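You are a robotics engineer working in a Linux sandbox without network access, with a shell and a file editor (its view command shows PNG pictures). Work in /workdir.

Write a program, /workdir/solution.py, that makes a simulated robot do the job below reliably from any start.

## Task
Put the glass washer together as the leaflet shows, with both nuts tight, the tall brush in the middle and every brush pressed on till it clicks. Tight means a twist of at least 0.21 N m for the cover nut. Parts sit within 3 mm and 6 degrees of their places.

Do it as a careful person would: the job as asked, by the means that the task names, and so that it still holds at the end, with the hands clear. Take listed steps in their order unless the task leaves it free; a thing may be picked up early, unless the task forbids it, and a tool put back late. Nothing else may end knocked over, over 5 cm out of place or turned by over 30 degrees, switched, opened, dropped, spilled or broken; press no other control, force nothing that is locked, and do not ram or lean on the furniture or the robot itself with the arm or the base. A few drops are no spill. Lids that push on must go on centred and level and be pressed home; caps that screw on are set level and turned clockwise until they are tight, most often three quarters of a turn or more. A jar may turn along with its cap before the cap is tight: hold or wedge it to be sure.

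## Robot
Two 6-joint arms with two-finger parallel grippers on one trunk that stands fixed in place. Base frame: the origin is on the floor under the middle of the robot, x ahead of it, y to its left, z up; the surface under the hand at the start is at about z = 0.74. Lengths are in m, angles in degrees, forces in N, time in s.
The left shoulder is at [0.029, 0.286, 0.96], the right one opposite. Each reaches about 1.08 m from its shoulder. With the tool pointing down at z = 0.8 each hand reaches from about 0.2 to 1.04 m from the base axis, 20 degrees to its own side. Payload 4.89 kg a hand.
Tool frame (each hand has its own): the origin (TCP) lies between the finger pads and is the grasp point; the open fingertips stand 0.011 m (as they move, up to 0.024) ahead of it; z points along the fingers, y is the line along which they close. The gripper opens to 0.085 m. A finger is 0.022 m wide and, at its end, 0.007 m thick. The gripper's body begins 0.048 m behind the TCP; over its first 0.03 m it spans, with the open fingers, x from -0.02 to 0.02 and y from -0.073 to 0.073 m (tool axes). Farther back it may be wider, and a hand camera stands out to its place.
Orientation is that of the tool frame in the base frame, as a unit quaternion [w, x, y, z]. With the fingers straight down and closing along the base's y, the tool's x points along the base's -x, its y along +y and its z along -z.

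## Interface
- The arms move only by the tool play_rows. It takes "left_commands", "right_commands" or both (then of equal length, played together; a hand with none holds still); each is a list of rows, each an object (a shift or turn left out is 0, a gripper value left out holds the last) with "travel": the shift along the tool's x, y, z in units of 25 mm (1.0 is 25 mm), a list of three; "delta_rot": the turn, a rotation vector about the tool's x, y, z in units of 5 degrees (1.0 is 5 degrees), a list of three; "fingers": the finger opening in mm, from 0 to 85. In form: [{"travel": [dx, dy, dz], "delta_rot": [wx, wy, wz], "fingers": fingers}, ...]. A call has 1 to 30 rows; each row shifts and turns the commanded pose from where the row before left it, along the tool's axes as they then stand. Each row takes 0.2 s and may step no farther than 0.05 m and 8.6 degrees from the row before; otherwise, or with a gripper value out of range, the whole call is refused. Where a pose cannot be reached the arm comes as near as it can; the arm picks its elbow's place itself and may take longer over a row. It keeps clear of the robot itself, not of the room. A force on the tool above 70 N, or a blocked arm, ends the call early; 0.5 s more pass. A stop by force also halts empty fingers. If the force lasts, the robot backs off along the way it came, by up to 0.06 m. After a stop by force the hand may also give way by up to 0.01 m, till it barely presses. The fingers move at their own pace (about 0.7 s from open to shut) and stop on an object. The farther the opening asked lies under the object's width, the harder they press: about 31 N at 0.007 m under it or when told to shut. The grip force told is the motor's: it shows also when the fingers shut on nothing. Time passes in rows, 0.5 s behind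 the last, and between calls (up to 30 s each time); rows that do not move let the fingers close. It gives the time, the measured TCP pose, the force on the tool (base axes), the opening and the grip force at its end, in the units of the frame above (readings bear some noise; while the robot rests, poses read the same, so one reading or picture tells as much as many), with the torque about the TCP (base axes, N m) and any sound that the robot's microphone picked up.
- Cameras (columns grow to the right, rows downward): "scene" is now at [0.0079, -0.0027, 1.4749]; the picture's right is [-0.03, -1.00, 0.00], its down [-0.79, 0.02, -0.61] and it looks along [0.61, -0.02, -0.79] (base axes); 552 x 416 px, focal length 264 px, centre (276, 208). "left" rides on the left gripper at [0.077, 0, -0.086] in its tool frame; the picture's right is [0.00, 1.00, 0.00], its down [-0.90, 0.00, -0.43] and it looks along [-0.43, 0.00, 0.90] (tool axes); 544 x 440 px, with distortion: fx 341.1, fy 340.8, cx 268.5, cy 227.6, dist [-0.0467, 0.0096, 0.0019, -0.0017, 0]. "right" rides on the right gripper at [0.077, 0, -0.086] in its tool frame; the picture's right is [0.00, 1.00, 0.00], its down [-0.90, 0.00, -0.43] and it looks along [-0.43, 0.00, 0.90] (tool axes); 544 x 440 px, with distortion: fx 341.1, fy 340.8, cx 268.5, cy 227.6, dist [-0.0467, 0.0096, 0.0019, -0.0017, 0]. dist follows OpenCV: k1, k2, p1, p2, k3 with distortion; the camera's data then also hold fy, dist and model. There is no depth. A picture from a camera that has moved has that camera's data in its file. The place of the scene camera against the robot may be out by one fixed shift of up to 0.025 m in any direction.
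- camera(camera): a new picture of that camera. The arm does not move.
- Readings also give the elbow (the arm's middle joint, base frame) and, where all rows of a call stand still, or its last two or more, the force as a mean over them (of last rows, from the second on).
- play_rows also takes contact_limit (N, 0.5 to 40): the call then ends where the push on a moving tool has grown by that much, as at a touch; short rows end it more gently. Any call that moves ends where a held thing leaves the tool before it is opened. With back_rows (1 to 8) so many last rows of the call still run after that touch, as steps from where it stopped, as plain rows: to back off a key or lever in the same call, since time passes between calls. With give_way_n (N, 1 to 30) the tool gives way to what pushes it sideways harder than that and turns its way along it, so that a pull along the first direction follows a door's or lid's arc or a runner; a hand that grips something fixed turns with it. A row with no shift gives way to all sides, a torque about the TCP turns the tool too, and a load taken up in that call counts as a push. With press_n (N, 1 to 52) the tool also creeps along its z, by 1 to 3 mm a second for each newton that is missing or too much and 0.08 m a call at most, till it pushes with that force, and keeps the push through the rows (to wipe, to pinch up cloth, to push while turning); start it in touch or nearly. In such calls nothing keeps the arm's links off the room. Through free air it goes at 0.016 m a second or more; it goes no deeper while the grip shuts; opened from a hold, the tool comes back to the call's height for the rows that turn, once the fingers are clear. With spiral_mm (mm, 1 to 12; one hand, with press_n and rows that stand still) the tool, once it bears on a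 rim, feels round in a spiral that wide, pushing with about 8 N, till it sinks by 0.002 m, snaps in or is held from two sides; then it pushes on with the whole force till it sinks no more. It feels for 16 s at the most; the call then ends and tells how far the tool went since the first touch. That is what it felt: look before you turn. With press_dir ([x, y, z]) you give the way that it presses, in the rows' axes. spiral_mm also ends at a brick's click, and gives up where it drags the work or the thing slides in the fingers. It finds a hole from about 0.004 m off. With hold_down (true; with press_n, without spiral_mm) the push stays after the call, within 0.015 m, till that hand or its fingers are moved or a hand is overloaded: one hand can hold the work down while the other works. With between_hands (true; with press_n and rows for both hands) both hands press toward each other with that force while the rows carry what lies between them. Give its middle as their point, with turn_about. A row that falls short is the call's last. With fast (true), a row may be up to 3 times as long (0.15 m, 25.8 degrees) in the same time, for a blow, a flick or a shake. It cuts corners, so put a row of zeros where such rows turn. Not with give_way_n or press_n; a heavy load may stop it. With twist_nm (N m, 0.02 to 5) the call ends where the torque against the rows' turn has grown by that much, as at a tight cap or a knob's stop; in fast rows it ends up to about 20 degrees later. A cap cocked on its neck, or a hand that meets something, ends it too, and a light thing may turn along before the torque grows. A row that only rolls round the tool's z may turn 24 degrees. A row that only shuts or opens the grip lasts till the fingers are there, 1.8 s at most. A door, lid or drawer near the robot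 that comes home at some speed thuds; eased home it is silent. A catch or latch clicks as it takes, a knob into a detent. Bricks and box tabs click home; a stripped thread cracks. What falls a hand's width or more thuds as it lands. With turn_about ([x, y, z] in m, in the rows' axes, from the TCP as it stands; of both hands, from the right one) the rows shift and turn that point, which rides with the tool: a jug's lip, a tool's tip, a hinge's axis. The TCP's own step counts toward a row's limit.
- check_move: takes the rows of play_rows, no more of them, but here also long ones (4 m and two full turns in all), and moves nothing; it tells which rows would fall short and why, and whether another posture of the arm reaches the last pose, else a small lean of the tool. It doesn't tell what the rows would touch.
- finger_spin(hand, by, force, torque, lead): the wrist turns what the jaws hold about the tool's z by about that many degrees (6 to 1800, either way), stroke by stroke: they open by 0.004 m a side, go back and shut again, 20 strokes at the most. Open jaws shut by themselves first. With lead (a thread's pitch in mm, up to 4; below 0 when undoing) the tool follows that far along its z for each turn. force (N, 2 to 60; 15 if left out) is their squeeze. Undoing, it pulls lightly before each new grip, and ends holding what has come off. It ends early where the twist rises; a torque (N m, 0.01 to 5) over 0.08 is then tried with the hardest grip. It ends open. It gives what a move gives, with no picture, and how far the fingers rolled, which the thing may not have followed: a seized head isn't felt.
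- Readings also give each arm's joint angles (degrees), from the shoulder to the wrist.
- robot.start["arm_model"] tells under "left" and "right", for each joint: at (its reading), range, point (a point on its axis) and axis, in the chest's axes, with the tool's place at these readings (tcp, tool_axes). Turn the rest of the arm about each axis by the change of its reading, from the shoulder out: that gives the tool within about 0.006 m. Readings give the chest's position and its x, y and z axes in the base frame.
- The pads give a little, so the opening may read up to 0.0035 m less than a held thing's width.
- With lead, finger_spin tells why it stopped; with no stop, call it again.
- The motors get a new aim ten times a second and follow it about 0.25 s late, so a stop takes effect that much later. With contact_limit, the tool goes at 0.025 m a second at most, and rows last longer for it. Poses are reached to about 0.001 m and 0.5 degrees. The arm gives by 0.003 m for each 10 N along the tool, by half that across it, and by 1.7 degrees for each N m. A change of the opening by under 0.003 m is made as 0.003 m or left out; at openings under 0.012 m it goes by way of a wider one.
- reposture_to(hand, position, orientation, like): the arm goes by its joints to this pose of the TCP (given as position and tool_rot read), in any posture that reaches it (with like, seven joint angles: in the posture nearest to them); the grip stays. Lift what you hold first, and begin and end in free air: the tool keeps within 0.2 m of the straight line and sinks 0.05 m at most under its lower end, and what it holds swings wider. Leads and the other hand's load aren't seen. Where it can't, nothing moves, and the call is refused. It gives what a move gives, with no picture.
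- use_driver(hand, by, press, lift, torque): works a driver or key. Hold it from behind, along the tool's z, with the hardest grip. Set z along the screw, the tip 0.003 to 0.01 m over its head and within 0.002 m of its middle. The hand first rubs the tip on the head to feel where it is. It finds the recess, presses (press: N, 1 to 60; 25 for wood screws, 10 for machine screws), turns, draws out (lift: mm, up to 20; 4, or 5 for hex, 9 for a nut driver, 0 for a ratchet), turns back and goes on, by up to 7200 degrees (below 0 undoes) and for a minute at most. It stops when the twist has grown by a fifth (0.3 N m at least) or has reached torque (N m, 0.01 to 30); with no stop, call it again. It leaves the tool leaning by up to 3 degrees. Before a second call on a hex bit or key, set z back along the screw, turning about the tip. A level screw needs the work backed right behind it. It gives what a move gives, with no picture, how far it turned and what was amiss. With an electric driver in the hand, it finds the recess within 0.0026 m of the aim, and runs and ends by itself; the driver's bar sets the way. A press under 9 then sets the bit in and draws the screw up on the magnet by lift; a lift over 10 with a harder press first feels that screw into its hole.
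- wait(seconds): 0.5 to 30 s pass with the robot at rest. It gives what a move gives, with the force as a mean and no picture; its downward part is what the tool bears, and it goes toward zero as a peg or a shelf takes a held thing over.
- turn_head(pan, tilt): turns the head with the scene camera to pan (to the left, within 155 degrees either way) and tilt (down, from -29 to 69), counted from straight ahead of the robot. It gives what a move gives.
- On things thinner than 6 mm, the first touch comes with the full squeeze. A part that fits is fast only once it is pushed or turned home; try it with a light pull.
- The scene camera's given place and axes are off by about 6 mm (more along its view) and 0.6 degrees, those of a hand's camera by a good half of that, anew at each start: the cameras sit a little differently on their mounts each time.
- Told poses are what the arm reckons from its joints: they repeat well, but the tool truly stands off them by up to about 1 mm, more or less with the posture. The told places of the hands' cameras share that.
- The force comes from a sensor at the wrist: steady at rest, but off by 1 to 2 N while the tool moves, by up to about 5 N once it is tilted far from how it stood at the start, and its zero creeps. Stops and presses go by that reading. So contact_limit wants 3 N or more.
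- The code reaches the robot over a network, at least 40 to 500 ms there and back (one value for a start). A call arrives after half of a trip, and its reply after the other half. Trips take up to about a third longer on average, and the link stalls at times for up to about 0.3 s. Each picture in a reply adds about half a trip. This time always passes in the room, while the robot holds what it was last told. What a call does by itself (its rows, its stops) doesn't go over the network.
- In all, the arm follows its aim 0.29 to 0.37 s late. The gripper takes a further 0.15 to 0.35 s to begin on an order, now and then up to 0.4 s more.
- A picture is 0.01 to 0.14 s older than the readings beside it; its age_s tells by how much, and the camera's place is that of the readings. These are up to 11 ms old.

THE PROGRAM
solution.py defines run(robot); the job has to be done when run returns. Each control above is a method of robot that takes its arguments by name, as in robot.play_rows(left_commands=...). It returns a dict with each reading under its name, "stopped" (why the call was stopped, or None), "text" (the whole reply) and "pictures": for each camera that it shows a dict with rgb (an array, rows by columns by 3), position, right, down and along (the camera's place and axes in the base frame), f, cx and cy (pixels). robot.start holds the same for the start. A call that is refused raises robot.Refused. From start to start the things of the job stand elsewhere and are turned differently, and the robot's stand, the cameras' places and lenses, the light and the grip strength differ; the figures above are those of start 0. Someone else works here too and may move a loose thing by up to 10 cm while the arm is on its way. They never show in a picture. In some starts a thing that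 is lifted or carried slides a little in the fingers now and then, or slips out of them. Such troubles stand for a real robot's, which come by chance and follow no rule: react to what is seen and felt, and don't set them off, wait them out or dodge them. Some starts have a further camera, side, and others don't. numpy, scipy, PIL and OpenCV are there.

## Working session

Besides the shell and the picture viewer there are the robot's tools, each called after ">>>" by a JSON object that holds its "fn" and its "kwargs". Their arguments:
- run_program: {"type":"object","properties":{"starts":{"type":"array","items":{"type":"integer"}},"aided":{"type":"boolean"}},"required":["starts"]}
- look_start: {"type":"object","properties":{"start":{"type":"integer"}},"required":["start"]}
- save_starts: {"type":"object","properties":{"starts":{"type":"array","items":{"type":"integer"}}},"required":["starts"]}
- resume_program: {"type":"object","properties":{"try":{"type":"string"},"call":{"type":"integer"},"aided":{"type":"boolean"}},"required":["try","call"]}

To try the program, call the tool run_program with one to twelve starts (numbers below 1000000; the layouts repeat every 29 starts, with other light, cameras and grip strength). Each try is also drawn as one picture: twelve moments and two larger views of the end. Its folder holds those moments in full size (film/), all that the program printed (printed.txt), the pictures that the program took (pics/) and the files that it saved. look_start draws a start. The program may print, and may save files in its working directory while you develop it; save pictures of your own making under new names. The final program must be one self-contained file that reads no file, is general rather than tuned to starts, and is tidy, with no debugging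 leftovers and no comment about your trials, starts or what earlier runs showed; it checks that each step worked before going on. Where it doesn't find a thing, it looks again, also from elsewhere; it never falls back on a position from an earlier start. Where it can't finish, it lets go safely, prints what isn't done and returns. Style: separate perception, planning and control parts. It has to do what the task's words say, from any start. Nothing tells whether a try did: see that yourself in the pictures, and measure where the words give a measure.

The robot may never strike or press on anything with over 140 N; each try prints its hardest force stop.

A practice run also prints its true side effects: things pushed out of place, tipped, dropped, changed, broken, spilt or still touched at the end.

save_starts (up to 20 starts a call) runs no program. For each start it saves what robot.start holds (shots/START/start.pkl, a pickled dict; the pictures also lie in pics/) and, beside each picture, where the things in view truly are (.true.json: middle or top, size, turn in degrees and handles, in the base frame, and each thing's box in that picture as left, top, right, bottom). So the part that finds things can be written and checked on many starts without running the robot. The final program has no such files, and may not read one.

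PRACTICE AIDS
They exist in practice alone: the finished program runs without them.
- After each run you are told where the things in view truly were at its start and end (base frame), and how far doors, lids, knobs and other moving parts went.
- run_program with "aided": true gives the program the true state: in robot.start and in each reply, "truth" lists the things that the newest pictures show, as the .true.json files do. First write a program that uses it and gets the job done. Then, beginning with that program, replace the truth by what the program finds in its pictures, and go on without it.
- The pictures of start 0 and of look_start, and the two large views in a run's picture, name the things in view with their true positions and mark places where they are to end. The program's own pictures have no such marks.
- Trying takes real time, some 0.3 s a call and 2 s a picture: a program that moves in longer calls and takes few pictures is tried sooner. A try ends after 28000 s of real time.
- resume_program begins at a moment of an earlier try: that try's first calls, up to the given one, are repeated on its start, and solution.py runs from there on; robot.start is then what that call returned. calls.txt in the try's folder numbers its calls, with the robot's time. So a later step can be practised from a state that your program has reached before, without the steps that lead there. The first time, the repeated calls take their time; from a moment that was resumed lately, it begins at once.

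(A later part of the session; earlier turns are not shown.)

```bash
cd /workdir && cat src/p5_job.py
```

```text
# ======================================================================================
# The job
# ======================================================================================

class Job:
    TRIES = 5
    NUT_TORQUE, NUT_PITCH = 0.32, 0.00125
    SURVEYS = [((0.40, 0.66), (0.44, 0.14), 0), ((0.30, 0.53, 0.74), (0.56, 0.30, 0.02), 0),
               ((0.36, 0.62), (0.50, 0.22, -0.06), -50)]        # the camera's x and y, the hand's yaw

    def __init__(self, robot):
        self.link = Link(robot)
        self.hands = [Hand(self.link, side) for side in SIDES]  # the one at work comes first
        self.scene = Scene()
        self.to_do = list(SEATS)
        self.ready = False

    # --- moving about ----------------------------------------------------------------

    def other(self, hand):
        return next(other for other in self.hands if other is not hand)

    def go(self, hand, goal, fingers=None, tolerance=0.004):
        """Moves a hand by a clear way that is in reach. Tells whether there is one."""
        for _ in range(4):
            way = self.scene.plan_route(hand, self.other(hand), goal, max(hand.gap, fingers or 0))
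            if way is None:
                break
            if hand.reaches(*way):
                hand.move(*way, fingers=fingers, tolerance=tolerance)
                return True
        return False

    def park(self, hand):
        homes = [pose([x, y * SIDES[hand.side], 1.10]) for x, y in ((0.40, 0.62), (0.48, 0.58), (0.55, 0.62))]
        if not alike(homes, hand.aim).any() and not any(self.go(hand, home, tolerance=0.01) for home in homes):
            raise Trouble(f"the {hand.side} hand cannot get out of the way")

    def set_to_work(self, hand):
        self.hands = [hand, self.other(hand)]
        self.park(self.hands[1])

    def travel(self, hand, goal, fingers=None):
        self.set_to_work(hand)
        if not self.go(hand, goal, fingers):
            raise Trouble(f"the {hand.side} hand finds no clear way")

    def views_from(self, hand, *places):
        """A picture from each place, which is a list of poses, if one of these is free."""
        self.set_to_work(hand)
        space = self.scene.space(hand)
        return [hand.look() for poses in places
                if any(space.room([p], body_of(OPEN)) > 0.02 and self.go(hand, p, OPEN, 0.01) for p in poses)]

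    # --- finding things --------------------------------------------------------------

    def survey(self, number):
        """Pictures of the whole table; each number has its own places."""
        xs, ys, yaw = self.SURVEYS[number % len(self.SURVEYS)]
        views = []
        for hand in list(self.hands):
            sign = SIDES[hand.side]
            spots = [(x, y * sign, 1.18) for row, y in enumerate(ys) for x in xs[::(-1) ** row]]
            views += self.views_from(hand, *([viewing_pose(spot, 0, yaw * sign, -15)] for spot in spots))
        return views

    def take_stock(self, views, first=0):
        """Finds everything anew in the views of a survey, and makes the others while anything is missing."""
        scene = self.scene
        hints = scene.things(self.hands[0])
        found = [thing for thing in hints if thing.shape is LEAFLET]
        for number in range(len(self.SURVEYS)):
            missing = scene.stock() - Counter(thing.shape for thing in found)
            if missing:
                found += search(missing, self.survey(first + number) if number else views, found, hints)
        LOG("stock", self, found)
        scene.loose = [thing for thing in found if thing.shape is not scene.washer_shape()]
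        if len(scene.loose) == len(found):
            raise Trouble("the base is not to be seen")
        washer = next(thing for thing in found if thing not in scene.loose)
        scene.move_washer(self.hands[0], washer.frame)

    def view_washer(self, hand, *angles):
        """Pictures of the washer from nearby, one for each yaw and pitch."""
        middle = self.scene.base[hand.side]([0, 0, 0.03])
        return self.views_from(hand, *([viewing_pose(middle, distance, yaw, pitch) for distance in (0.26, 0.30, 0.34, 0.40)]
                                       for yaw, pitch in angles))

    def get_ready(self):
        """Finds the base, calibrates both cameras on it, and then finds the rest."""
        scene = self.scene
        for hand in self.hands:
            hand.rise_to(1.08)
        views = self.survey(0)
        own = {hand: [view for view in views if view.mount is hand.mount] for hand in self.hands}
        for hand in self.hands:
            hand.mount.balance(own[hand])
        self.take_stock(views)
        bases, close = {}, []
        for hand in list(self.hands):
            sign = SIDES[hand.side]
            around = self.view_washer(hand, (70 * sign, 0), (0, -25), (0, 15), (-70 * sign, 10), (-140 * sign, -10))
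            base = calibrate(hand.mount, scene.washer(hand), around + own[hand])
            base = fit(base, around, reach=0.002)
            LOG("calibrated", hand, base)
            if not base.shows(0.85, 1.2):
                raise Trouble("the base is not where it was seen")
            bases[hand.side] = base.frame
            close += around
        self.take_stock(views + close)
        quarter = turn_to_studs(base, close)
        scene.base = {side: frame @ quarter for side, frame in bases.items()}
        self.ready = True

    def inspect(self, seat=None):
        """Sees where the washer stands now, and that this seat has its part. Brushes are felt instead."""
        scene, first, missed = self.scene, self.hands[0], 0
        for hand, yaw in [(first, first.aim[3]), (first, 50), (first, -50), (self.other(first), 0)]:
            for view in self.view_washer(hand, (yaw, 0)):
                washer = fit(scene.washer(hand), [view], scene.loose)
                LOG("washer", hand, self, washer)
                if washer.shows(0.65, 0.25):
                    scene.move_washer(hand, washer.frame)
                    if seat is None or seat.shape in BRUSHES:
                        return
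                    part = fit(Thing(seat.shape, scene.seat_frame(hand, seat)), [view], reach=0.008)
                    LOG("part", hand, self, seat, part)
                    if part.shows(0.45, 0.25):
                        return
                    missed += 1
        if missed:
            scene.filled.remove(seat)
        raise Trouble(f"{seat.name} is not in its place" if missed else "the base is not where it was")

    # --- taking ----------------------------------------------------------------------

    def close_in(self, hand, thing, grip):
        """Hovers over the thing till the grip planned and the thing as seen from there agree."""
        for _ in range(4):
            self.travel(hand, grip.above, grip.opening)
            seen = fit(thing, [hand.look()], self.scene.things(hand, thing))
            LOG("pre", hand, thing, seen, grip)
            if not seen.shows(0.6, 0.2):
                raise Trouble(f"the {thing.shape.name} is not where it was seen")
            thing.frame, planned = seen.frame, grip
            grip = self.scene.plan_grip(hand, thing, planned)[0]
            if grip is None:
                break
            if np.abs(grip.pose - planned.pose) @ [1, 1, 0, 0.0005, 0.001, 0.001] < 0.008 and grip.opening == planned.opening:
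                return grip
        raise Trouble(f"the {thing.shape.name} cannot be gripped")

    def take(self, hand, thing, grip):
        grip = self.close_in(hand, thing, grip)
        hand.move(advanced(grip.above, 0.01), tolerance=0.001)
        if not hand.reaches(grip.pose) or hand.feel_to(grip.pose) or not hand.grip(thing.shape):
            raise Trouble(f"the {thing.shape.name} was not gripped")
        view = hand.look()
        seen = fit(thing, [view], self.scene.things(hand, thing), reach=0.006)
        LOG("gripped", hand, thing, seen, view)
        if seen.score < 0.45:
            raise Trouble(f"the {thing.shape.name} is not between the fingers as it should be")
        load = Thing(thing.shape, view.tool.inverse @ seen.frame)
        hand.load = between_pads(load) if load.lies else load
        self.scene.loose.remove(thing)

    def pick(self, shape):
        """Takes up a thing of that shape. Returns the hand that has it."""
        plan = self.scene.plan_pick(self.hands, shape)
        if plan is None:
            raise Trouble(f"no {shape.name} is to be seen within reach")
        thing, hand, grip = plan
        try:
            self.take(hand, thing, grip)
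        except Trouble:
            self.scene.failed.append(grip.pose)
            raise
        hand.move(raised(hand.aim, 0.025))
        return hand

    def check_load(self, hand):
        """Sees how the load sits in the fingers now. Returns the picture."""
        view, load = hand.look(), hand.load
        guess = Thing(LIFTED_GEAR if load.shape is GEAR else load.shape, view.tool @ load.frame)
        seen = fit(guess, [view], spread=SIDE_PLAY if load.lies else HANDLING[load.shape].play, about=view.tool)
        LOG("held", hand, guess, seen, view)
        if seen.score < 0.45 or not hand.holds(load.shape):
            raise Trouble(f"the {load.shape.name} does not sit in the fingers as it should")
        frame = view.tool.inverse @ seen.frame
        if load.shape is not GEAR or np.linalg.norm((frame.origin - load.frame.origin) / [0.0018, 0.0018, 0.003]) > 1:
            hand.load = Thing(load.shape, frame)
        return view

    def hand_over(self, giver):
        """Passes a brush held by its side to the other hand, which takes it by its top."""
        taker, shape = self.other(giver), giver.load.shape
        gap, approach = Scene.HANDOVER_GAP, Scene.HANDOVER_APPROACH
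        giving = self.scene.plan_handover(giver, taker)
        if giving is None:
            raise Trouble("there is no room to hand the brush over")
        self.travel(giver, giving)

        def taking():
            return taking_pose(taker.side, Thing(shape, tool_frame(giver.measured) @ giver.load.frame))
        if not self.go(taker, advanced(taking(), -approach), gap):
            raise Trouble(f"the {taker.side} hand finds no way to the brush")
        self.check_load(giver)
        taker.move(advanced(taking(), 0.01 - approach), tolerance=0.001)
        if taker.feel_to(taking()) or not taker.grip(shape):
            raise Trouble("the brush was not handed over")
        taker.load = held_by_top(shape)
        giver.set_fingers(gap)
        giver.move(advanced(giver.aim, -approach))
        return taker

    # --- putting on ------------------------------------------------------------------

    def hover(self, hand, seat, yaw):
        """Brings the load right over its seat. Returns the pose at which it would be seated."""
        scene, entry = self.scene, HANDLING[seat.shape].entry
        self.travel(hand, raised(posing(hand.load, scene.seat_frame(hand, seat), yaw), entry + 0.015))
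        view = self.check_load(hand)
        washer = fit(scene.washer(hand), [view], [*scene.loose, Thing(seat.shape, view.tool @ hand.load.frame)], reach=0.006)
        LOG("base", hand, self, washer)
        if washer.seen > 0.08 and washer.score < 0.4:
            raise Trouble("the base is not where it was")
        seated = posing(hand.load, scene.seat_frame(hand, seat), yaw)
        hand.move(raised(seated, entry + 0.010), tolerance=0.0006)
        return seated

    @staticmethod
    def slide_on(hand, seated):
        """Lowers the load, feeling for its pin, stud or shaft if it bears on it. Tells whether it went on."""
        rest, spirals = seated[2] + HANDLING[hand.load.shape].rest, 0
        for _ in range(6):
            if not hand.feel_to(at_height(hand.aim, seated[2] - 0.012)):
                return False
            LOG("touch", hand, seated)
            before = hand.measured[2]
            if before < rest:
                return True
            hand.press(8)
            LOG("push", hand, seated)
            if hand.measured[2] > max(before - 0.002, rest):
                if spirals == 2:
                    return False
                hand.press(8, spiral=0.005)
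                LOG("spiral", hand, seated)
                spirals += 1
        return False

    def click(self, hand):
        """Presses a brush on till it clicks. Tells whether it did, or else holds against a light pull."""
        for force in (22, 30, 38):
            hand.press(force, rows=6)
            LOG("press", hand)
            if "snap" in self.link.sounds:
                return True
        return hand.feel_to(raised(hand.aim, 0.006), limit=4)

    def put_on(self, shape):
        """Fetches a part of that shape and leaves it on a seat, which is returned."""
        hand = self.pick(shape)
        if hand.load.lies:
            hand = self.hand_over(hand)
        plan = self.scene.plan_placing(hand, hand.load, hand.aim[3])[0]
        if plan is None:
            raise Trouble(f"there is no room to put the {shape.name} on")
        seat, yaw = plan
        for _ in range(3):
            seated = self.hover(hand, seat, yaw)
            self.link.sounds = ""
            if self.slide_on(hand, seated) and (shape not in BRUSHES or self.click(hand)):
                hand.ease()
                hand.set_fingers(HANDLING[shape].release)
                self.scene.filled.append(seat)
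                hand.move(raised(hand.aim, 0.075))
                return seat
            hand.move(at_height(hand.aim, seated[2] + HANDLING[shape].entry + 0.015))
        raise Trouble(f"{seat.name} does not go on")

    def get_round(self, hand, spot):
        hand.move(raised(spot, 0.035), fingers=HANDLING[NUT].opening, tolerance=0.001)
        if hand.feel_to(spot):
            raise Trouble("the fingers do not get round the nut")

    def is_down(self, hand, spot, seat):
        """Feels for the top of a nut with the fingertips."""
        gap = 0.012
        down = self.scene.seat_frame(hand, seat).origin[2] + NUT.height + fingertip(gap)
        hand.move(at_height(spot, down + 0.018))
        hand.set_fingers(gap)
        touched = hand.feel_to(at_height(spot, down - 0.005))
        height = hand.measured[2] - down
        LOG("top", hand, touched, round(height * 1000, 1))
        hand.move(at_height(spot, down + 0.045))
        return touched and height < 0.003

    def tighten(self, seat):
        """Screws a nut down. One that jams before it is down is undone by a turn for the next try."""
        plan = self.scene.plan_tightening(self.hands, seat)
        if plan is None:
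            raise Trouble(f"there is no room to turn {seat.name}")
        hand, spot = plan
        self.travel(hand, raised(spot, 0.05), HANDLING[NUT].opening)
        self.get_round(hand, spot)
        for _ in range(12):
            tight = hand.screw(360, self.NUT_TORQUE, self.NUT_PITCH)
            LOG("screw", hand, spot)
            hand.move(spot, fingers=HANDLING[NUT].opening, tolerance=0.001)
            if tight and self.is_down(hand, spot, seat):
                return
            if tight:
                self.get_round(hand, spot)
                hand.screw(-360, 2 * self.NUT_TORQUE, self.NUT_PITCH)
                break
        raise Trouble(f"{seat.name} does not get tight on the cover")

    def next_step(self):
        if not self.ready:
            self.get_ready()
            return
        begun = [seat for seat in self.to_do if seat in self.scene.filled]
        seat = begun[0] if begun else self.put_on(self.to_do[0].shape)
        self.inspect(seat)
        if seat.shape is NUT:
            self.tighten(seat)
            self.inspect(seat)
        self.to_do.remove(seat)
        LOG("done", self.hands[0], seat)

    # --- recovering ------------------------------------------------------------------

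    def put_down(self, hand):
        if not hand.load.lies:
            hand.back_out(0.06)
        spot = self.scene.plan_put_down(hand)
        if spot is None:
            raise Trouble(f"there is no room to put the {hand.load.shape.name} down")
        self.travel(hand, raised(spot, 0.03))
        hand.feel_to(raised(spot, -0.012))
        hand.set_fingers(HANDLING[hand.load.shape].opening)
        hand.back_out(0.06)

    def free_hands(self):
        """Draws the hands back, and sets what they still hold on the table."""
        for hand in sorted(self.hands, key=lambda hand: hand.load is not None):
            if hand.load and hand.squeezes:
                self.put_down(hand)
            elif hand.load or hand.aim[2] < 0.98:
                hand.set_fingers(hand.gap + 0.012 if hand.squeezes else hand.gap)
                hand.back_out(0.06)
            hand.rise_to(0.98)

    def recover(self, attempt):
        self.free_hands()
        if self.ready:
            self.take_stock(self.survey(attempt), attempt)
            self.inspect()

    def assemble(self):
        failures = 0
        while self.to_do:
            try:
                if failures:
                    self.recover(failures - 1)
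                self.next_step()
                failures = 0
            except Trouble as trouble:
                LOG("TROUBLE", trouble)
                failures += 1
                if failures == self.TRIES:
                    raise

    def stand_back(self, hand):
        """Leaves the hand well clear of the washer, facing it."""
        base = self.scene.base.get(hand.side)
        if base is None or not self.go(hand, viewing_pose(base.origin, 0.62, -70 * SIDES[hand.side], 12), OPEN, 0.01):
            self.park(hand)

    def clear_away(self):
        for _ in range(2):
            with suppress(Trouble):
                self.free_hands()
        for hand in self.hands:
            with suppress(Trouble):
                self.stand_back(hand)


def run(robot):
    job = Job(robot)
    try:
        job.assemble()
    except Trouble as trouble:
        print(f"Gave up because {trouble}. Not done: {', '.join(seat.name for seat in job.to_do)}.")
    job.clear_away()
```

```bash
cd /workdir && cat dev/hooks.py dev/lib.py dev/build.py dev/sum.py; python dev/sum.py 018
```

```text
# ---- DEV ----
import pickle, traceback, time
np.set_printoptions(suppress=True, precision=2, linewidth=200)
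_L=open('log.txt','w'); _S={'n':0,'truth':None,'shots':[],'calls':0,'clock':0}
_NAMES={'glass washer base':'washer','brush gear':'gear','gear cover':'cover','tall brush':'tall brush','short brush':'short brush','cover nut':'nut','leaflet':'leaflet'}
def P(*a): _L.write('[%d c%d p%d] '%(_S['clock'],_S['calls'],len(_S['shots'])-1)+' '.join(str(b) for b in a)+'\n'); _L.flush()
def _mm(v): return (np.asarray(v)*1000).round(1)
def _true(t):
    c=[q for q in (_S['truth'] or []) if _NAMES.get(q['name'])==t.shape.name]
    if not c: return ''
    q=min(c,key=lambda q:np.linalg.norm(t.middle-q['centre'])); return 'TRUE d=%s tilt %s'%(_mm(np.array(q['centre'])-t.middle),q['tilt'])
def _ld(f): 
    return '%s ax %s'%(_mm(f.origin),np.degrees(f.axes[:,2]).round(1))
def _sc(t): return 'sc %.2f/%.2f'%(t.score,t.seen)
def LOG(tag,*a):
    try:
        h=a[0]; s=h.side[0].upper() if isinstance(h,Hand) else ''
        if tag=='pre': P(tag,s,a[1].shape.name,a[2].middle.round(3).tolist(),'moved',_mm(a[2].middle-a[1].middle)[:2],_sc(a[2]),'ang %s op %.0f'%(a[3].pose[3:].round(),a[3].opening*1000),_true(a[2]))
        elif tag=='gripped': P(tag,s,_ld(a[3].tool.inverse@a[2].frame),_sc(a[2]),'gap %.1f'%(h.gap*1000),_true(a[2]))
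        elif tag=='held': P(tag,s,_ld(a[3].tool.inverse@a[2].frame),'d',_mm((a[3].tool.inverse@a[2].frame).origin-h.load.frame.origin),_sc(a[2]),'gap %.1f'%(h.gap*1000),_true(a[2]),'at',h.aim.round(2).tolist())
        elif tag in('base','washer'):
            w=a[1].scene.base[h.side]; b=a[2]; P(tag,s,_mm(b.frame.origin-w.origin)[:2],'%.2f'%wrap(b.frame.yaw-w.yaw),_sc(b))
        elif tag=='part': P(tag,s,_mm(a[3].frame.origin-a[1].scene.seat_frame(h,a[2]).origin)[:2],_sc(a[3]))
        elif tag=='calibrated': P(tag,s,_sc(a[1]),a[1].frame.origin.round(4).tolist(),'%.2f'%a[1].frame.yaw)
        elif tag=='stock': P(tag,'missing',{k.name:v for k,v in (h.scene.stock()-Counter(t.shape for t in a[1])).items()},' '.join('%s(%.2f,%.2f)%.2f/%.1f'%(t.shape.name[0]+('^' if t.shape in BRUSHES and not t.lies else ''),*t.middle[:2],t.score,t.seen) for t in a[1]))
        elif tag in('touch','spiral','screw','push'): P(tag,s,_mm((h.measured-a[1])[:3]),(h.measured-a[1])[3:].round(1),'F',np.round(h._reading('force'),1),h.link.sounds,_S['stop'].split('): ')[-1][:40],*([h.link.readings.get('fingers rolled',''),h.link.readings.get('strokes','')] if tag=='screw' else []))
        elif tag=='press': P(tag,s,'z %.4f'%h.measured[2],'F',np.round(h._reading('force'),1),h.link.sounds)
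        elif tag=='done': P(tag,s,a[1].name)
        else: P(tag,*[getattr(x,'side',x) for x in a])
    except Exception: P('logfail',tag,traceback.format_exc()[-300:])
class _Robot:
    def __init__(s,r): s._r=r; s.start=r.start; s.Refused=r.Refused
    def __getattr__(s,name):
        f=getattr(s._r,name)
        def g(**k):
            r=f(**k); _S['calls']+=1; _S['clock']=r.get('clock',_S['clock'])
            if r.get('truth'): _S['truth']=r['truth']
            st=r.get('stopped') or ''; _S['stop']=st or (_S.get('stop','') if name=='play_rows' and len(k)==1 else '')
            if name=='check_move' and 'short' in r['text']: P('  ! check',r['text'][:220])
            if name=='play_rows' and (('out of reach' in r['text']) or (r.get('heard') and r.get('heard')!='snap') or (st and 'force on the tool changed' not in st and 'sank' not in st)): P('  !',st[:300],'| heard',r.get('heard'),'| reach' if 'out of reach' in r['text'] else '',[k2 for k2 in k if k2.endswith('commands')])
            return r
        return g
_look=Hand.look
def _look2(h):
    v=_look(h); _S['shots'].append(dict(side=h.side,rgb=v.rgb,told=(v.told.origin,v.told.axes),focal=v.focal,centre=v.centre,dist=v.distortion,gap=v.gap,truth=_S['truth'],load=h.load and (h.load.shape.name,h.load.frame.origin,h.load.frame.axes))); return v
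Hand.look=_look2
_route=Scene.plan_route
def _route2(s,hand,other,goal,gap):
    t=time.process_time(); w=_route(s,hand,other,goal,gap); t=time.process_time()-t
    if w is None or t>3 or (hand.load and (len(w)>3 or max(p[2] for p in w)>max(goal[2],hand.aim[2])+0.03)): P('  route',hand.side,'%.1fs'%t,hand.aim.round(2)[:4].tolist(),w and [p.round(2)[:4].tolist() for p in w],'' if w else goal.round(2).tolist())
    return w
Scene.plan_route=_route2
_run=run; _Job=Job
class Job(_Job):
    def __init__(s,r): _Job.__init__(s,r); _S['job']=s
def run(robot):
    t0=time.time()
    try: _run(_Robot(robot))
    except Exception: P(traceback.format_exc()); print(traceback.format_exc()[-600:])
    j=_S['job']; P('END todo',[s.name for s in j.to_do],'real %.0f cpu %.0f'%(time.time()-t0,time.process_time()))
    pickle.dump(dict(shots=_S['shots'],mounts={h.side:(h.mount.on_tool.origin,h.mount.on_tool.axes,h.mount.error,h.mount.white) for h in j.hands},base={s:(f.origin,f.axes) for s,f in j.scene.base.items()},start={k:v for k,v in robot.start.items() if k!='pictures'}),open('data.pkl','wb'))
import pickle,glob,sys,time,os
for _f in sorted(glob.glob('/workdir/src/p*.py'), key=lambda f: f.replace('_','0')):
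    exec(compile(open(_f).read(),_f,'exec'))
np.set_printoptions(suppress=True, precision=4, linewidth=170)
BASE=washer_shape()
KIT=Scene().stock()
NAMES={'glass washer base':BASE,'brush gear':GEAR,'gear cover':COVER,'tall brush':TALL_BRUSH,'short brush':SHORT_BRUSH,'cover nut':NUT,'leaflet':LEAFLET}
def rtool(r,side):
    w,x,y,z=r[f'{side}_tool_rot']; return Frame(r[f'{side}_position'],Rotation.from_quat([x,y,z,w]).as_matrix())
def true_thing(t):
    sh=NAMES[t['name']]; c=t['centre']
    if sh in BRUSHES and c[2]<0.775:
        R=turn('z',t['yaw'])@turn('y',90); return Thing(sh,Frame(np.array([c[0],c[1],0.766])-R[:,2]*sh.height/2,R))
    if sh is LEAFLET:
        f=upright(c[0],c[1],TABLE,t['yaw']+90); return Thing(sh,f.nudged([-0.0965,0,0,0,0,0]))
    return Thing(sh,upright(c[0],c[1],TABLE,t['yaw']))
def load(f):
    d=pickle.load(open(f,'rb')); st=d['start']
    M={s:Mount(st['pictures'][s],rtool(st,s)) for s in SIDES}
    for s in d['shots']: s['view']=View(s['pic'],M[s['side']],s['gap'])
    for s in SIDES: M[s].balance([x['view'] for x in d['shots'] if x['side']==s and x['tag']=='survey'])
    d['M']=M; d['true']=[true_thing(t) for t in d['things']]; return d
def overlay(v,things=(),sc=1,reach=0.003,mask=True,others=()):
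    im=cv2.resize(v.rgb[...,::-1],None,fx=sc,fy=sc,interpolation=cv2.INTER_CUBIC)
    P=lambda p:tuple(np.round((p+0.5)*sc-0.5).astype(int))
    if mask:
        cs,_=cv2.findContours(cv2.resize(v.hidden.astype(np.uint8),None,fx=sc,fy=sc),cv2.RETR_LIST,cv2.CHAIN_APPROX_SIMPLE); cv2.drawContours(im,cs,-1,(255,0,255),1)
    for t in things:
        e=v.edges(t,reach,v.hidden|v.silhouette([s for o in others for s in o.solids],1))
        if e is None: continue
        px=v.project(t.frame(e.points))[0]
        for p,q,f in zip(px,e.pixels,e.found):
            cv2.circle(im,P(p),1,(0,0,255),-1)
            if f: cv2.circle(im,P(q),0 if sc<2 else 1,(0,255,0),-1)
    return im
def sheet(ims,cols,out='/tmp/s.png',sc=1,rot=True):
    ims=[cv2.resize(i[::-1,::-1] if rot else i,None,fx=sc,fy=sc,interpolation=cv2.INTER_AREA) for i in ims]
    ims=[cv2.resize(i,ims[0].shape[1::-1]) for i in ims]
    while len(ims)%cols: ims.append(np.zeros_like(ims[0]))
    cv2.imwrite(out,np.vstack([np.hstack(ims[k:k+cols]) for k in range(0,len(ims),cols)]))
def crop(v,im,t,size,sc):
    c=v.project(t.middle)[0]*sc; return cv2.getRectSubPix(im,(size,size),(float(c[0]),float(c[1])))
SH={s.name:s for s in KIT}
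def LOG(*a): pass
def loadrun(name):
    d=pickle.load(open(glob.glob(f'/workdir/runs/*{name}')[-1]+'/data.pkl','rb')); M={}
    for s,(o,a,e,w) in d['mounts'].items():
        m=Mount.__new__(Mount); m.on_tool=Frame(o,a); m.error=e; m.white=w; M[s]=m
    V=[]
    for s in d['shots']:
        o,a=s['told']; v=View(dict(rgb=s['rgb'],position=o,right=a[:,0],down=a[:,1],along=a[:,2],f=s['focal'][0],fy=s['focal'][1],cx=s['centre'][0],cy=s['centre'][1],dist=s['dist']),M[s['side']],s['gap'])
        v.side=s['side']; v.truth=s['truth']; v.load=s['load'] and Thing(SH[s['load'][0]],Frame(*s['load'][1:])); V.append(v)
    d['V']=V; d['M']=M; d['base']={s:Frame(*f) for s,f in d['base'].items()}; return d
import sys,glob,re
src=''.join(open(f).read() for f in sorted(glob.glob('/workdir/src/p*.py'),key=lambda f:f.replace('_','0')))
if 'final' in sys.argv: src=re.sub(r'^ *LOG\(.*\n','',src,flags=re.M)
else:
    src+=open('/workdir/dev/hooks.py').read()
    for f in sys.argv[1:]: src+='\n'+open(f).read()
compile(src,'solution.py','exec'); open('/workdir/solution.py','w').write(src); print(len(src.splitlines()),'lines')
import sys,glob,re
for f in sorted(glob.glob(f'/workdir/runs/{sys.argv[1]}_*/log.txt'),key=lambda f:int(f.split('start')[1].split('/')[0])):
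    print('==',f.split('/')[-2]); last=''
    for l in open(f):
        if ' pre ' in l: last=l[l.index(' pre ')+5:].split(' sc ')[0]
        if ' stock ' in l:
            if 'missing {}' not in l: print(l[:100].rstrip())
        elif 'TROUBLE' in l: print(l[:150].rstrip(),'<',last)
        elif '  !' in l and 'left the tool' not in l or 'END' in l or 'logfail' in l or 'Error' in l or (' route ' in l and 'None' in l): print(l[:210].rstrip())
== 018_start3
[1022 c429 p72] TROUBLE the short brush does not sit in the fingers as it should < R short brush [0.72, -0.231, 0.766] moved [-0.   0.1]
[1197 c544 p93] END todo [] real 990 cpu 75
== 018_start9
[212 c142 p33]   ! check right hand would fall short: row 11, 12 (row 11: the arm would meet the other arm; short by 0.028 m and 1.0 degrees; no clear posture reaches the last pose from here; it does with the t
[212 c142 p33]   route right 19.2s [0.41, 0.03, 0.92, 14.95] None [0.3, 0.31, 0.84, 0.0, 0.0, 0.0]
[212 c142 p33] TROUBLE the right hand finds no clear way < R gear [0.298, -0.186, 0.769] moved [ 0.2 -0.1]
[278 c177 p42]   ! check right hand would fall short: row 17, 18 (row 17: the arm would meet the other arm; short by 0.057 m and 4.0 degrees; another posture of the arm reaches the last pose)
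[278 c177 p42]   route right 33.0s [0.4, -0.62, 1.1, 0.0] None [0.3, 0.31, 0.84, -60.0, 0.0, 0.0]
[278 c177 p42] TROUBLE the right hand finds no clear way < R gear [0.298, -0.186, 0.769] moved [ 0.2 -0.1]
[378 c233 p59]   ! check right hand would fall short: row 17, 18 (row 17: the arm would meet the other arm; short by 0.009 m and 1.0 degrees; no clear posture reaches the last pose from here; it does with the t
[378 c233 p59]   route right 34.4s [0.4, -0.62, 1.1, 0.04] None [0.3, 0.31, 0.84, 60.0, 0.0, 0.0]
[378 c233 p59] TROUBLE the right hand finds no clear way < R gear [0.298, -0.186, 0.769] moved [ 0.2 -0.1]
[609 c350 p85] TROUBLE nut 1 is not in its place < L nut [0.659, 0.055, 0.748] moved [-0.4  0.2]
[923 c439 p101] TROUBLE the nut is not between the fingers as it should be < R nut [0.46, -0.112, 0.748] moved [ 1.2 -1.1]
[983 c482 p112] TROUBLE the nut is not between the fingers as it should be < R nut [0.461, -0.112, 0.748] moved [ 1.8 -2. ]
[1412 c591 p133] TROUBLE nut 2 does not get tight on the cover < R nut [0.459, -0.11, 0.748] moved [-0.7  1.5]
[1800 c669 p145] TROUBLE nut 2 does not get tight on the cover < R nut [0.459, -0.11, 0.748] moved [-0.7  1.5]
[2171 c737 p155] TROUBLE nut 2 does not get tight on the cover < R nut [0.459, -0.11, 0.748] moved [-0.7  1.5]
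[2182 c744 p155] END todo ['nut 2', 'the tall brush', 'short brush 1', 'short brush 2', 'short brush 3', 'short brush 4'] real 1754 cpu 208
== 018_start10
[1044 c454 p75] TROUBLE the short brush is not between the fingers as it should be < L short brush [0.641, 0.4, 0.766] moved [ 0.6 -0.1]
[1106 c499 p87] TROUBLE the short brush is not between the fingers as it should be < L short brush [0.648, 0.396, 0.766] moved [ 0.3 -0.7]
[1252 c604 p111] END todo [] real 992 cpu 80
== 018_start11
[245 c156 p35] TROUBLE the right hand did not get there: stopped in row 5 (right hand): the held thing left the tool; the commanded pose is now the me < R gear [0.42, -0.254, 0.769] moved [0.4 0.8]
[351 c223 p50] TROUBLE the left hand did not get there: stopped in row 2 (left hand): the held thing left the tool; the commanded pose is now the meas < L cover [0.583, 0.222, 0.753] moved [-0.   0.3]
[716 c334 p69] TROUBLE the nut was not gripped < R nut [0.633, -0.336, 0.748] moved [0.5 0.5]
[1202 c503 p95] TROUBLE the right hand did not get there: stopped in row 8 (right hand): the held thing left the tool; the commanded pose is now the m < R short brush [0.446, -0.356, 0.766] moved [ 1.2 -0.5]
[1505 c665 p123] TROUBLE the base is not where it was < L short brush [0.774, 0.346, 0.766] moved [-0.5 -0.4]
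[1562 c707 p135] TROUBLE the base is not where it was < L short brush [0.774, 0.346, 0.766] moved [-0.5 -0.4]
[1649 c779 p157] TROUBLE the base is not where it was < L short brush [0.774, 0.346, 0.766] moved [-0.5 -0.4]
[1710 c828 p170] END todo [] real 1265 cpu 120
== 018_start12
[333 c201 p42] TROUBLE the nut is not where it was seen < R nut [0.595, -0.332, 0.748] moved [0. 0.]
[1317 c561 p89] END todo [] real 1066 cpu 100
== 018_start14
[133 c92 p23] TROUBLE the left hand did not get there: stopped in row 8 (left hand): the held thing left the tool; the commanded pose is now the measu < L gear [0.733, 0.068, 0.769] moved [-0.   0.3]
[206 c150 p37] TROUBLE the gear is not where it was seen < L gear [0.513, 0.348, 0.769] moved [-22.6   2.8]
[1029 c461 p86] TROUBLE the brush was not handed over < L short brush [0.56, 0.508, 0.766] moved [0.2 0.4]
[1242 c598 p110] TROUBLE the short brush does not sit in the fingers as it should < R short brush [0.645, 0.006, 0.766] moved [ 0.4 -0.5]
[1366 c685 p126] END todo [] real 1087 cpu 106
== 018_start15
[252 c195 p49]   ! check right hand would fall short: row 11, 12 (row 11: the arm would meet the other arm; short by 0.008 m and 0.0 degrees; no clear posture reaches the last pose from here; it does with the t
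[252 c195 p49]   route right 20.8s [0.43, 0.01, 0.92, -15.04] None [0.29, 0.28, 0.84, 0.0, 0.0, 0.0]
[252 c195 p49] TROUBLE the right hand finds no clear way < R gear [0.587, -0.457, 0.769] moved [0.2 0.5]
[314 c230 p58]   ! check right hand would fall short: row 16, 17 (row 16: the arm would meet the other arm; short by 0.042 m and 3.0 degrees; no clear posture reaches the last pose from here; it does with the t
[314 c230 p58]   route right 32.1s [0.4, -0.62, 1.1, -0.04] None [0.29, 0.28, 0.84, -60.0, 0.0, 0.0]
[314 c230 p58] TROUBLE the right hand finds no clear way < R gear [0.587, -0.457, 0.769] moved [0.2 0.5]
[406 c286 p75]   ! check right hand would fall short: row 17 (row 17: the arm would meet the other arm; short by 0.028 m and 2.0 degrees; no clear posture reaches the last pose from here; it does with the tool
[406 c286 p75]   route right 31.1s [0.4, -0.62, 1.1, -0.04] None [0.29, 0.28, 0.84, 60.0, 0.0, 0.0]
[406 c286 p75] TROUBLE the right hand finds no clear way < R gear [0.587, -0.457, 0.769] moved [0.2 0.5]
[991 c472 p105] TROUBLE the tall brush is not where it was seen < R tall brush [0.402, -0.182, 0.818] moved [-0.7 -0.9]
[1279 c656 p137] TROUBLE the short brush is not between the fingers as it should be < L short brush [0.532, 0.45, 0.766] moved [-0.1  0.8]
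[1388 c738 p153] END todo [] real 1156 cpu 193
== 018_start16
[1143 c540 p95] END todo [] real 931 cpu 77
== 018_start17
[981 c419 p70] TROUBLE the right hand did not get there: stopped in row 19 (right hand): the held thing left the tool; the commanded pose is now the m < R short brush [0.425, -0.249, 0.766] moved [ 0.5 -0.3]
[1152 c537 p92] END todo [] real 940 cpu 61
== 018_start18
[126 c65 p18] TROUBLE the gear is not where it was seen < L gear [0.345, 0.138, 0.769] moved [10.4  3.8]
[1302 c482 p86] TROUBLE the left hand did not get there: stopped in row 13 (left hand): the held thing left the tool; the commanded pose is now the me < L short brush [0.558, 0.278, 0.766] moved [0.2 0.1]
[1448 c563 p102] END todo [] real 1087 cpu 87
== 018_start19
[100 c64 p18] TROUBLE the gear is not where it was seen < L gear [0.33, 0.133, 0.769] moved [ 4.4 -3.4]
[1111 c507 p88] END todo [] real 890 cpu 68
== 018_start28
[533 c234 p46]   ! check left hand would fall short: row 17, 18, 19 (row 17: the arm would meet the other arm; short by 0.015 m and 0.0 degrees; no clear posture reaches the last pose from here; it does with th
[533 c235 p46]   ! check left hand would fall short: row 17, 18, 19 (row 17: the arm would meet the other arm; short by 0.046 m and 0.0 degrees; no clear posture reaches the last pose from here; it does with th
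[533 c236 p46]   ! check left hand would fall short: row 17, 18, 19, 20 (row 17: the arm would meet the other arm; short by 0.023 m and 0.0 degrees; no clear posture reaches the last pose from here; it does wit
[533 c237 p46]   ! check left hand would fall short: row 19, 20, 21 (row 19: the arm would meet the other arm; short by 0.009 m and 0.0 degrees; no clear posture reaches the last pose from here; it does with th
[533 c237 p46] TROUBLE the left hand finds no clear way < R nut [0.666, -0.209, 0.748] moved [-0.8  0.8]
[588 c275 p56]   ! check left hand would fall short: row 2 (row 2: the arm would meet the other arm; short by 0.017 m and 0.0 degrees; no clear posture reaches the last pose from here; it does with the tool tur
[588 c275 p56] TROUBLE the nut was not gripped < L nut [0.319, -0.366, 0.748] moved [0.5 0.2]
[671 c338 p74]   ! check left hand would fall short: row 2 (row 2: the arm would meet the other arm; short by 0.011 m and 0.0 degrees; no clear posture reaches the last pose from here; it does with the tool tur
[671 c338 p74] TROUBLE the nut was not gripped < L nut [0.32, -0.365, 0.748] moved [0.6 0.6]
[736 c383 p86]   ! check left hand would fall short: row 2 (row 2: the arm would meet the other arm; short by 0.015 m and 0.0 degrees; no clear posture reaches the last pose from here; it does with the tool tur
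[736 c383 p86] TROUBLE the nut was not gripped < L nut [0.319, -0.366, 0.748] moved [-0.1  0.2]
[791 c422 p96]   ! check left hand would fall short: row 2 (row 2: the arm would meet the other arm; short by 0.007 m and 0.0 degrees; no clear posture reaches the last pose from here; it does with the tool tur
[791 c422 p96] TROUBLE the nut was not gripped < L nut [0.319, -0.365, 0.748] moved [0.5 1.4]
[804 c429 p96] END todo ['nut 2', 'the tall brush', 'short brush 1', 'short brush 2', 'short brush 3', 'short brush 4'] real 636 cpu 71
```

```bash
cd /workdir && grep -n -v "^ *$" runs/018_start9/log.txt | grep -v route | cut -c1-210 | sed -n '/the cover/,$p' | head -90
```

```text
71:[527 c310 p78] done L the cover
72:[532 c313 p79] pre L nut [0.659, 0.055, 0.748] moved [-0.4  0.2] sc 0.95/1.00 ang [0. 0. 0.] op 46 TRUE d=[-0.3  0.   0.5] tilt 0
73:[537 c318 p80] gripped L [-0.3  0.1 26.6] ax [ -0.3   0.1 -57.3] sc 1.00/0.50 gap 28.5 TRUE d=[-0.7 -0.1  0.5] tilt 0
75:[546 c322 p81] held L [-0.6  0.1 27.1] ax [ -0.3   0.1 -57.3] d [-0.4  0.   0.5] sc 1.00/0.50 gap 28.5 TRUE d=[-1.2 -0.3  0.9] tilt 1 at [0.45, -0.04, 0.83, -0.08, 0.32, -0.08]
76:[546 c322 p81] base L [-0.4  7.1] -0.03 sc 0.98/0.19
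77:[549 c324 p81] touch L [ 0.3  0.  15.8] [-0.2 -0.1  0.2] F [-0.4  0.2  0.6]  the force on the tool changed by as much
78:[551 c326 p81] push L [ 0.6 -0.2 15.8] [-0.2 -0.1  0.2] F [-0.8  0.3  1.5]  
79:[569 c328 p81] spiral L [ -7.3 -11.1  13.3] [ 2.1 -0.1  0.5] F [-0.3  0.2  3.2]  
80:[570 c329 p81] touch L [ -7.2 -11.2  13.3] [ 2.4 -0.2  0.6] F [-0.3 -0.3  0.7]  the force on the tool changed by as much
81:[572 c331 p81] push L [ -7.1 -11.3  13.3] [ 2.1 -0.5  0.9] F [-1.3 -0.1  0.2]  
82:[585 c333 p81] spiral L [ -6.9 -18.1   7.1] [ 1.6 -0.1  1.2] F [0.  0.  0.6]  it sank and bears again, or is held from
83:[586 c334 p81] touch L [ -6.9 -18.2   7.1] [ 1.6 -0.1  1.2] F [-0.8 -0.4  1.2]  the force on the tool changed by as much
84:[592 c339 p82] washer L [-0.1  7.5] -0.10 sc 0.92/0.35
85:[592 c339 p82] part L [0. 0.] sc 0.00/1.00
86:[595 c342 p83] washer L [-0.4 -0.5] 0.04 sc 0.99/0.51
87:[595 c342 p83] part L [0. 0.] sc 0.00/1.00
88:[599 c345 p84] washer L [ 0.2 -3.8] 0.07 sc 0.77/0.45
89:[599 c345 p84] part L [0. 0.] sc 0.00/1.00
90:[609 c350 p85] washer R [0.3 4.3] -0.10 sc 0.91/0.34
91:[609 c350 p85] part R [0. 0.] sc 0.00/1.00
92:[609 c350 p85] TROUBLE nut 1 is not in its place
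93:[641 c379 p93] stock missing {} l(0.73,0.17)0.95/1.6 w(0.45,0.04)0.95/1.2 s(0.63,0.46)0.92/2.1 s(0.47,0.46)0.91/1.7 s(0.45,-0.26)0.90/1.9 s(0.45,-0.37)0.89/1.8 t(0.53,-0.13)0.84/3.5 n(0.67,-0.17)0.96/4.0 n(0
94:[648 c382 p94] washer L [-0.3  0.7] -0.15 sc 0.93/0.43
95:[659 c387 p95] pre R nut [0.67, -0.166, 0.748] moved [0.5 0. ] sc 1.00/1.00 ang [0. 0. 0.] op 46 TRUE d=[-1.3  0.9  0.5] tilt 0
96:[665 c392 p96] gripped R [ 0.5 -0.4 26.8] ax [  0.1   0.1 -57.3] sc 1.00/0.50 gap 27.5 TRUE d=[-1.3  0.7  0.5] tilt 0
97:[672 c396 p97] held R [ 0.4 -0.4 26.9] ax [  0.1   0.1 -57.3] d [-0.1  0.   0.1] sc 1.00/0.50 gap 27.5 TRUE d=[-0.8  0.5  0.4] tilt 0 at [0.45, -0.04, 0.83, 0.04, -0.1, 0.12]
98:[672 c396 p97] base R [-0.3 -0.5] 0.02 sc 0.98/0.21
99:[675 c398 p97] touch R [ 0.2  0.3 15.3] [ 0.1 -0.  -0. ] F [ 0.  -1.  -0.3]  the force on the tool changed by as much
100:[678 c400 p97] push R [ 0.4 -0.3  8.2] [ 0.1 -0.1 -0. ] F [ 0.2 -1.2  0.4]  
101:[679 c401 p97] touch R [ 0.4 -0.3  8.2] [ 0.1 -0.  -0. ] F [-0.1 -1.1  0.8]  the force on the tool changed by as much
102:[684 c406 p98] washer R [-0.3 -0.3] -0.12 sc 0.89/0.34
103:[684 c406 p98] part R [ 4.7 -3.7] sc 1.00/1.00
104:[722 c411 p98] screw R [ 0.5  0.6 -1.1] [ 0.2  0.3 -0.2] F [ 0.1 -1.1  0.4]   360.0 4
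105:[755 c413 p98] screw R [-0.1 -0.  -1.1] [ 0.   0.4 -0.2] F [-0.3 -1.1 -0.1]   360.0 4
106:[787 c415 p98] screw R [-0.1 -0.  -0.3] [ 0.6  0.3 -0.5] F [-0.1 -0.7  0.1]   360.0 4
107:[819 c417 p98] screw R [ 0.1  0.4 -0.5] [-0.1 -0.2 -0.3] F [-0.3 -0.7  0.2]   360.0 4
108:[851 c419 p98] screw R [-0.1 -0.  -0.7] [0.4 0.1 0.3] F [-0.4 -1.   0.1]   360.0 4
109:[884 c421 p98] screw R [ 0.2  0.1 -1.7] [ 0.  -0.5  0.3] F [ 0.3 -0.8 -0.1]   360.0 4
110:[901 c423 p98] screw R [ 0.1  0.1 -0.1] [22.4 -0.   0. ] F [ 0.1 -0.8  0.1]  the twist at the wrist rose to the torqu 26.0 2
111:[907 c427 p98] top right True 1.5
112:[911 c431 p99] washer R [-0.5 -0.4] -0.07 sc 0.99/0.49
113:[911 c431 p99] part R [ 1.2 -0.3] sc 0.95/1.00
114:[911 c431 p99] done R nut 1
115:[917 c434 p100] pre R nut [0.46, -0.112, 0.748] moved [ 1.2 -1.1] sc 0.69/0.80 ang [-60.   0.   0.] op 46 TRUE d=[-1.2  2.7 -0.5] tilt 180
116:[923 c439 p101] gripped R [ 0.1 -0.5 25.9] ax [  0.3   0.1 -57.3] sc 0.00/0.35 gap 28.5 TRUE d=[-1.2  1.7  0.5] tilt 180
117:[923 c439 p101] TROUBLE the nut is not between the fingers as it should be
118:[957 c468 p109] stock missing {} l(0.73,0.17)0.95/1.6 w(0.45,0.04)0.94/1.2 s(0.63,0.46)0.91/2.1 s(0.45,-0.26)0.89/1.9 s(0.47,0.46)0.90/1.7 s(0.45,-0.37)0.89/1.8 t(0.53,-0.13)0.82/3.5 n(0.46,-0.11)0.80/2.3
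119:[965 c471 p110] washer L [-0.1  0.4] -0.12 sc 0.91/0.39
120:[976 c476 p111] pre R nut [0.461, -0.112, 0.748] moved [ 1.8 -2. ] sc 1.00/0.50 ang [120.   0.   0.] op 46 TRUE d=[-1.7  2.5  0.5] tilt 180
121:[983 c482 p112] gripped R [-0.2 -0.5 26.5] ax [  0.2  -0.2 -57.3] sc 0.00/0.25 gap 28.5 TRUE d=[-1.7  2.5  0.5] tilt 180
122:[983 c482 p112] TROUBLE the nut is not between the fingers as it should be
123:[1041 c535 p128] stock missing {} l(0.73,0.17)0.95/1.6 w(0.45,0.04)0.81/1.9 s(0.45,-0.37)0.93/3.0 s(0.63,0.46)0.89/3.7 t(0.53,-0.13)0.89/3.6 s(0.45,-0.26)0.87/5.0 s(0.47,0.46)0.85/2.3 n(0.46,-0.11)0.97/3.5
124:[1053 c538 p129] washer L [0.2 2.3] -0.04 sc 0.91/0.39
125:[1063 c543 p130] pre R nut [0.459, -0.11, 0.748] moved [-0.7  1.5] sc 0.62/0.80 ang [-45.   0.   0.] op 46 TRUE d=[ 0.1 -0.1  0.5] tilt 180
126:[1069 c548 p131] gripped R [ 2.4 -0.3 26. ] ax [ -0.1   0.  -57.3] sc 0.71/0.35 gap 28.5 TRUE d=[ 1.2 -1.6 -0.5] tilt 180
128:[1076 c552 p132] held R [ 0.1 -0.2 30.7] ax [ -0.1   0.  -57.3] d [-2.3  0.   4.7] sc 1.00/0.50 gap 28.5 TRUE d=[-1.1  0.4  4.6] tilt 180 at [0.45, 0.11, 0.83, -15.02, 0.05, -0.02]
129:[1076 c552 p132] base R [-0.4 -0.5] 0.04 sc 1.00/0.20
130:[1080 c554 p132] touch R [-0.1  0.2 -3.3] [-0.1 -0.1 -0.1] F [ 0.4 -0.7  0.9]  the force on the tool changed by as much
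131:[1085 c559 p133] washer R [-0.2 -0.5] -0.00 sc 0.88/0.31
132:[1085 c559 p133] part R [-1.3 -0.1] sc 1.00/1.00
133:[1115 c564 p133] screw R [0.2 0.7 0. ] [-179.8   -0.4   -0.3] F [ 0.2 -0.9  0.3]   360.0 3
134:[1142 c567 p133] screw R [-0.1  0.8 -0.5] [-180.4    0.1   -0.4] F [-0.1 -1.2  0.3]   360.0 3
135:[1168 c569 p133] screw R [ 0.4  0.6 -0.3] [-180.     0.2   -0.1] F [ 0.4 -0.8  0.1]   360.0 3
136:[1194 c571 p133] screw R [ 0.2  0.3 -0.6] [-179.8   -0.1    0.1] F [ 0.3 -1.   0.1]   360.0 3
137:[1221 c573 p133] screw R [ 0.3  0.6 -0.4] [-179.8    0.2    0. ] F [ 0.1 -1.   0. ]   360.0 3
138:[1247 c575 p133] screw R [ 0.2  0.2 -0.6] [-179.9    0.1    0.2] F [ 0.1 -0.5  0.3]   360.0 3
139:[1275 c579 p133] screw R [0.4 0.6 0. ] [-179.7   -0.1    0.1] F [ 0.  -1.   0.7]   360.0 3
140:[1301 c581 p133] screw R [0.5 0.9 0.5] [-180.3   -0.    -0.3] F [ 0.3 -0.9  0.6]   360.0 3
141:[1327 c583 p133] screw R [ 0.1  0.9 -0.3] [-180.     0.    -0.2] F [ 0.1 -1.3  0.4]   360.0 3
142:[1353 c585 p133] screw R [-0.2  1.4  0.1] [-180.5   -0.1   -0.1] F [ 0.  -1.   0.3]   360.0 3
143:[1380 c587 p133] screw R [-0.3  0.8  0.2] [-179.5    0.2    0. ] F [ 0.2 -1.   0.8]   360.0 3
144:[1406 c589 p133] screw R [0.3 0.9 0.9] [-180.1    0.2    0. ] F [-0.1 -0.9  0.3]   360.0 3
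145:[1412 c591 p133] TROUBLE nut 2 does not get tight on the cover
146:[1454 c626 p143] stock missing {} l(0.73,0.17)0.95/1.6 w(0.45,0.04)0.96/1.8 s(0.45,-0.37)0.96/2.5 s(0.45,-0.26)0.93/3.6 s(0.63,0.46)0.97/1.6 t(0.54,-0.14)0.92/3.6 s(0.47,0.46)0.87/2.1
147:[1464 c629 p144] washer L [-0.1  0.5] 0.07 sc 0.99/0.47
148:[1466 c632 p145] washer L [-0.1  0. ] -0.00 sc 0.99/0.47
149:[1466 c632 p145] part L [-0.1  0.2] sc 1.00/1.00
150:[1495 c637 p145] screw L [-1.   0.2  0.6] [-180.1   -0.1    0. ] F [-0.6 -0.1  0.3]   360.0 3
151:[1524 c641 p145] screw L [ 0.  -1.   0.3] [-179.9    0.1   -0.1] F [-1.1 -0.5 -0.2]   360.0 3
152:[1553 c645 p145] screw L [ 0.  -0.7  0.5] [-180.1    0.3   -0.2] F [-0.6  0.  -0.1]   360.0 3
153:[1579 c647 p145] screw L [ 0.1 -0.5  0.7] [-180.1    0.2   -0.3] F [-0.5 -0.3 -0.1]   360.0 3
154:[1606 c650 p145] screw L [ 0.1 -0.8  0.4] [-179.9    0.3    0.2] F [-0.8 -0.3 -0.5]   360.0 3
155:[1635 c654 p145] screw L [ 0.3 -0.5  0. ] [-180.3    0.2    0.1] F [-0.4  0.4  0. ]   360.0 3
156:[1661 c656 p145] screw L [ 0.1 -1.   0.2] [-179.9    0.     0.1] F [-0.7 -0.1 -0.2]   360.0 3
157:[1689 c659 p145] screw L [-0.7 -0.1 -0.1] [-180.3    0.2    0.1] F [-0.6 -0.2  0.1]   360.0 3
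158:[1715 c661 p145] screw L [-0.2 -0.9 -0.2] [-180.1   -0.1    0.2] F [-0.5  0.1 -0.3]   360.0 3
159:[1742 c664 p145] screw L [ 0.  -0.2 -0.1] [-179.9    0.2   -0. ] F [-0.6 -0.1 -0.1]   360.0 3
160:[1769 c666 p145] screw L [ 0.2 -0.2  0. ] [-180.1    0.3    0.2] F [-0.7 -0.3  0.1]   360.0 3
161:[1795 c668 p145] screw L [-0.4  0.3  0.6] [-179.9   -0.3    0.2] F [-0.6 -0.5 -0.1]   360.0 3
162:[1800 c669 p145] TROUBLE nut 2 does not get tight on the cover
```

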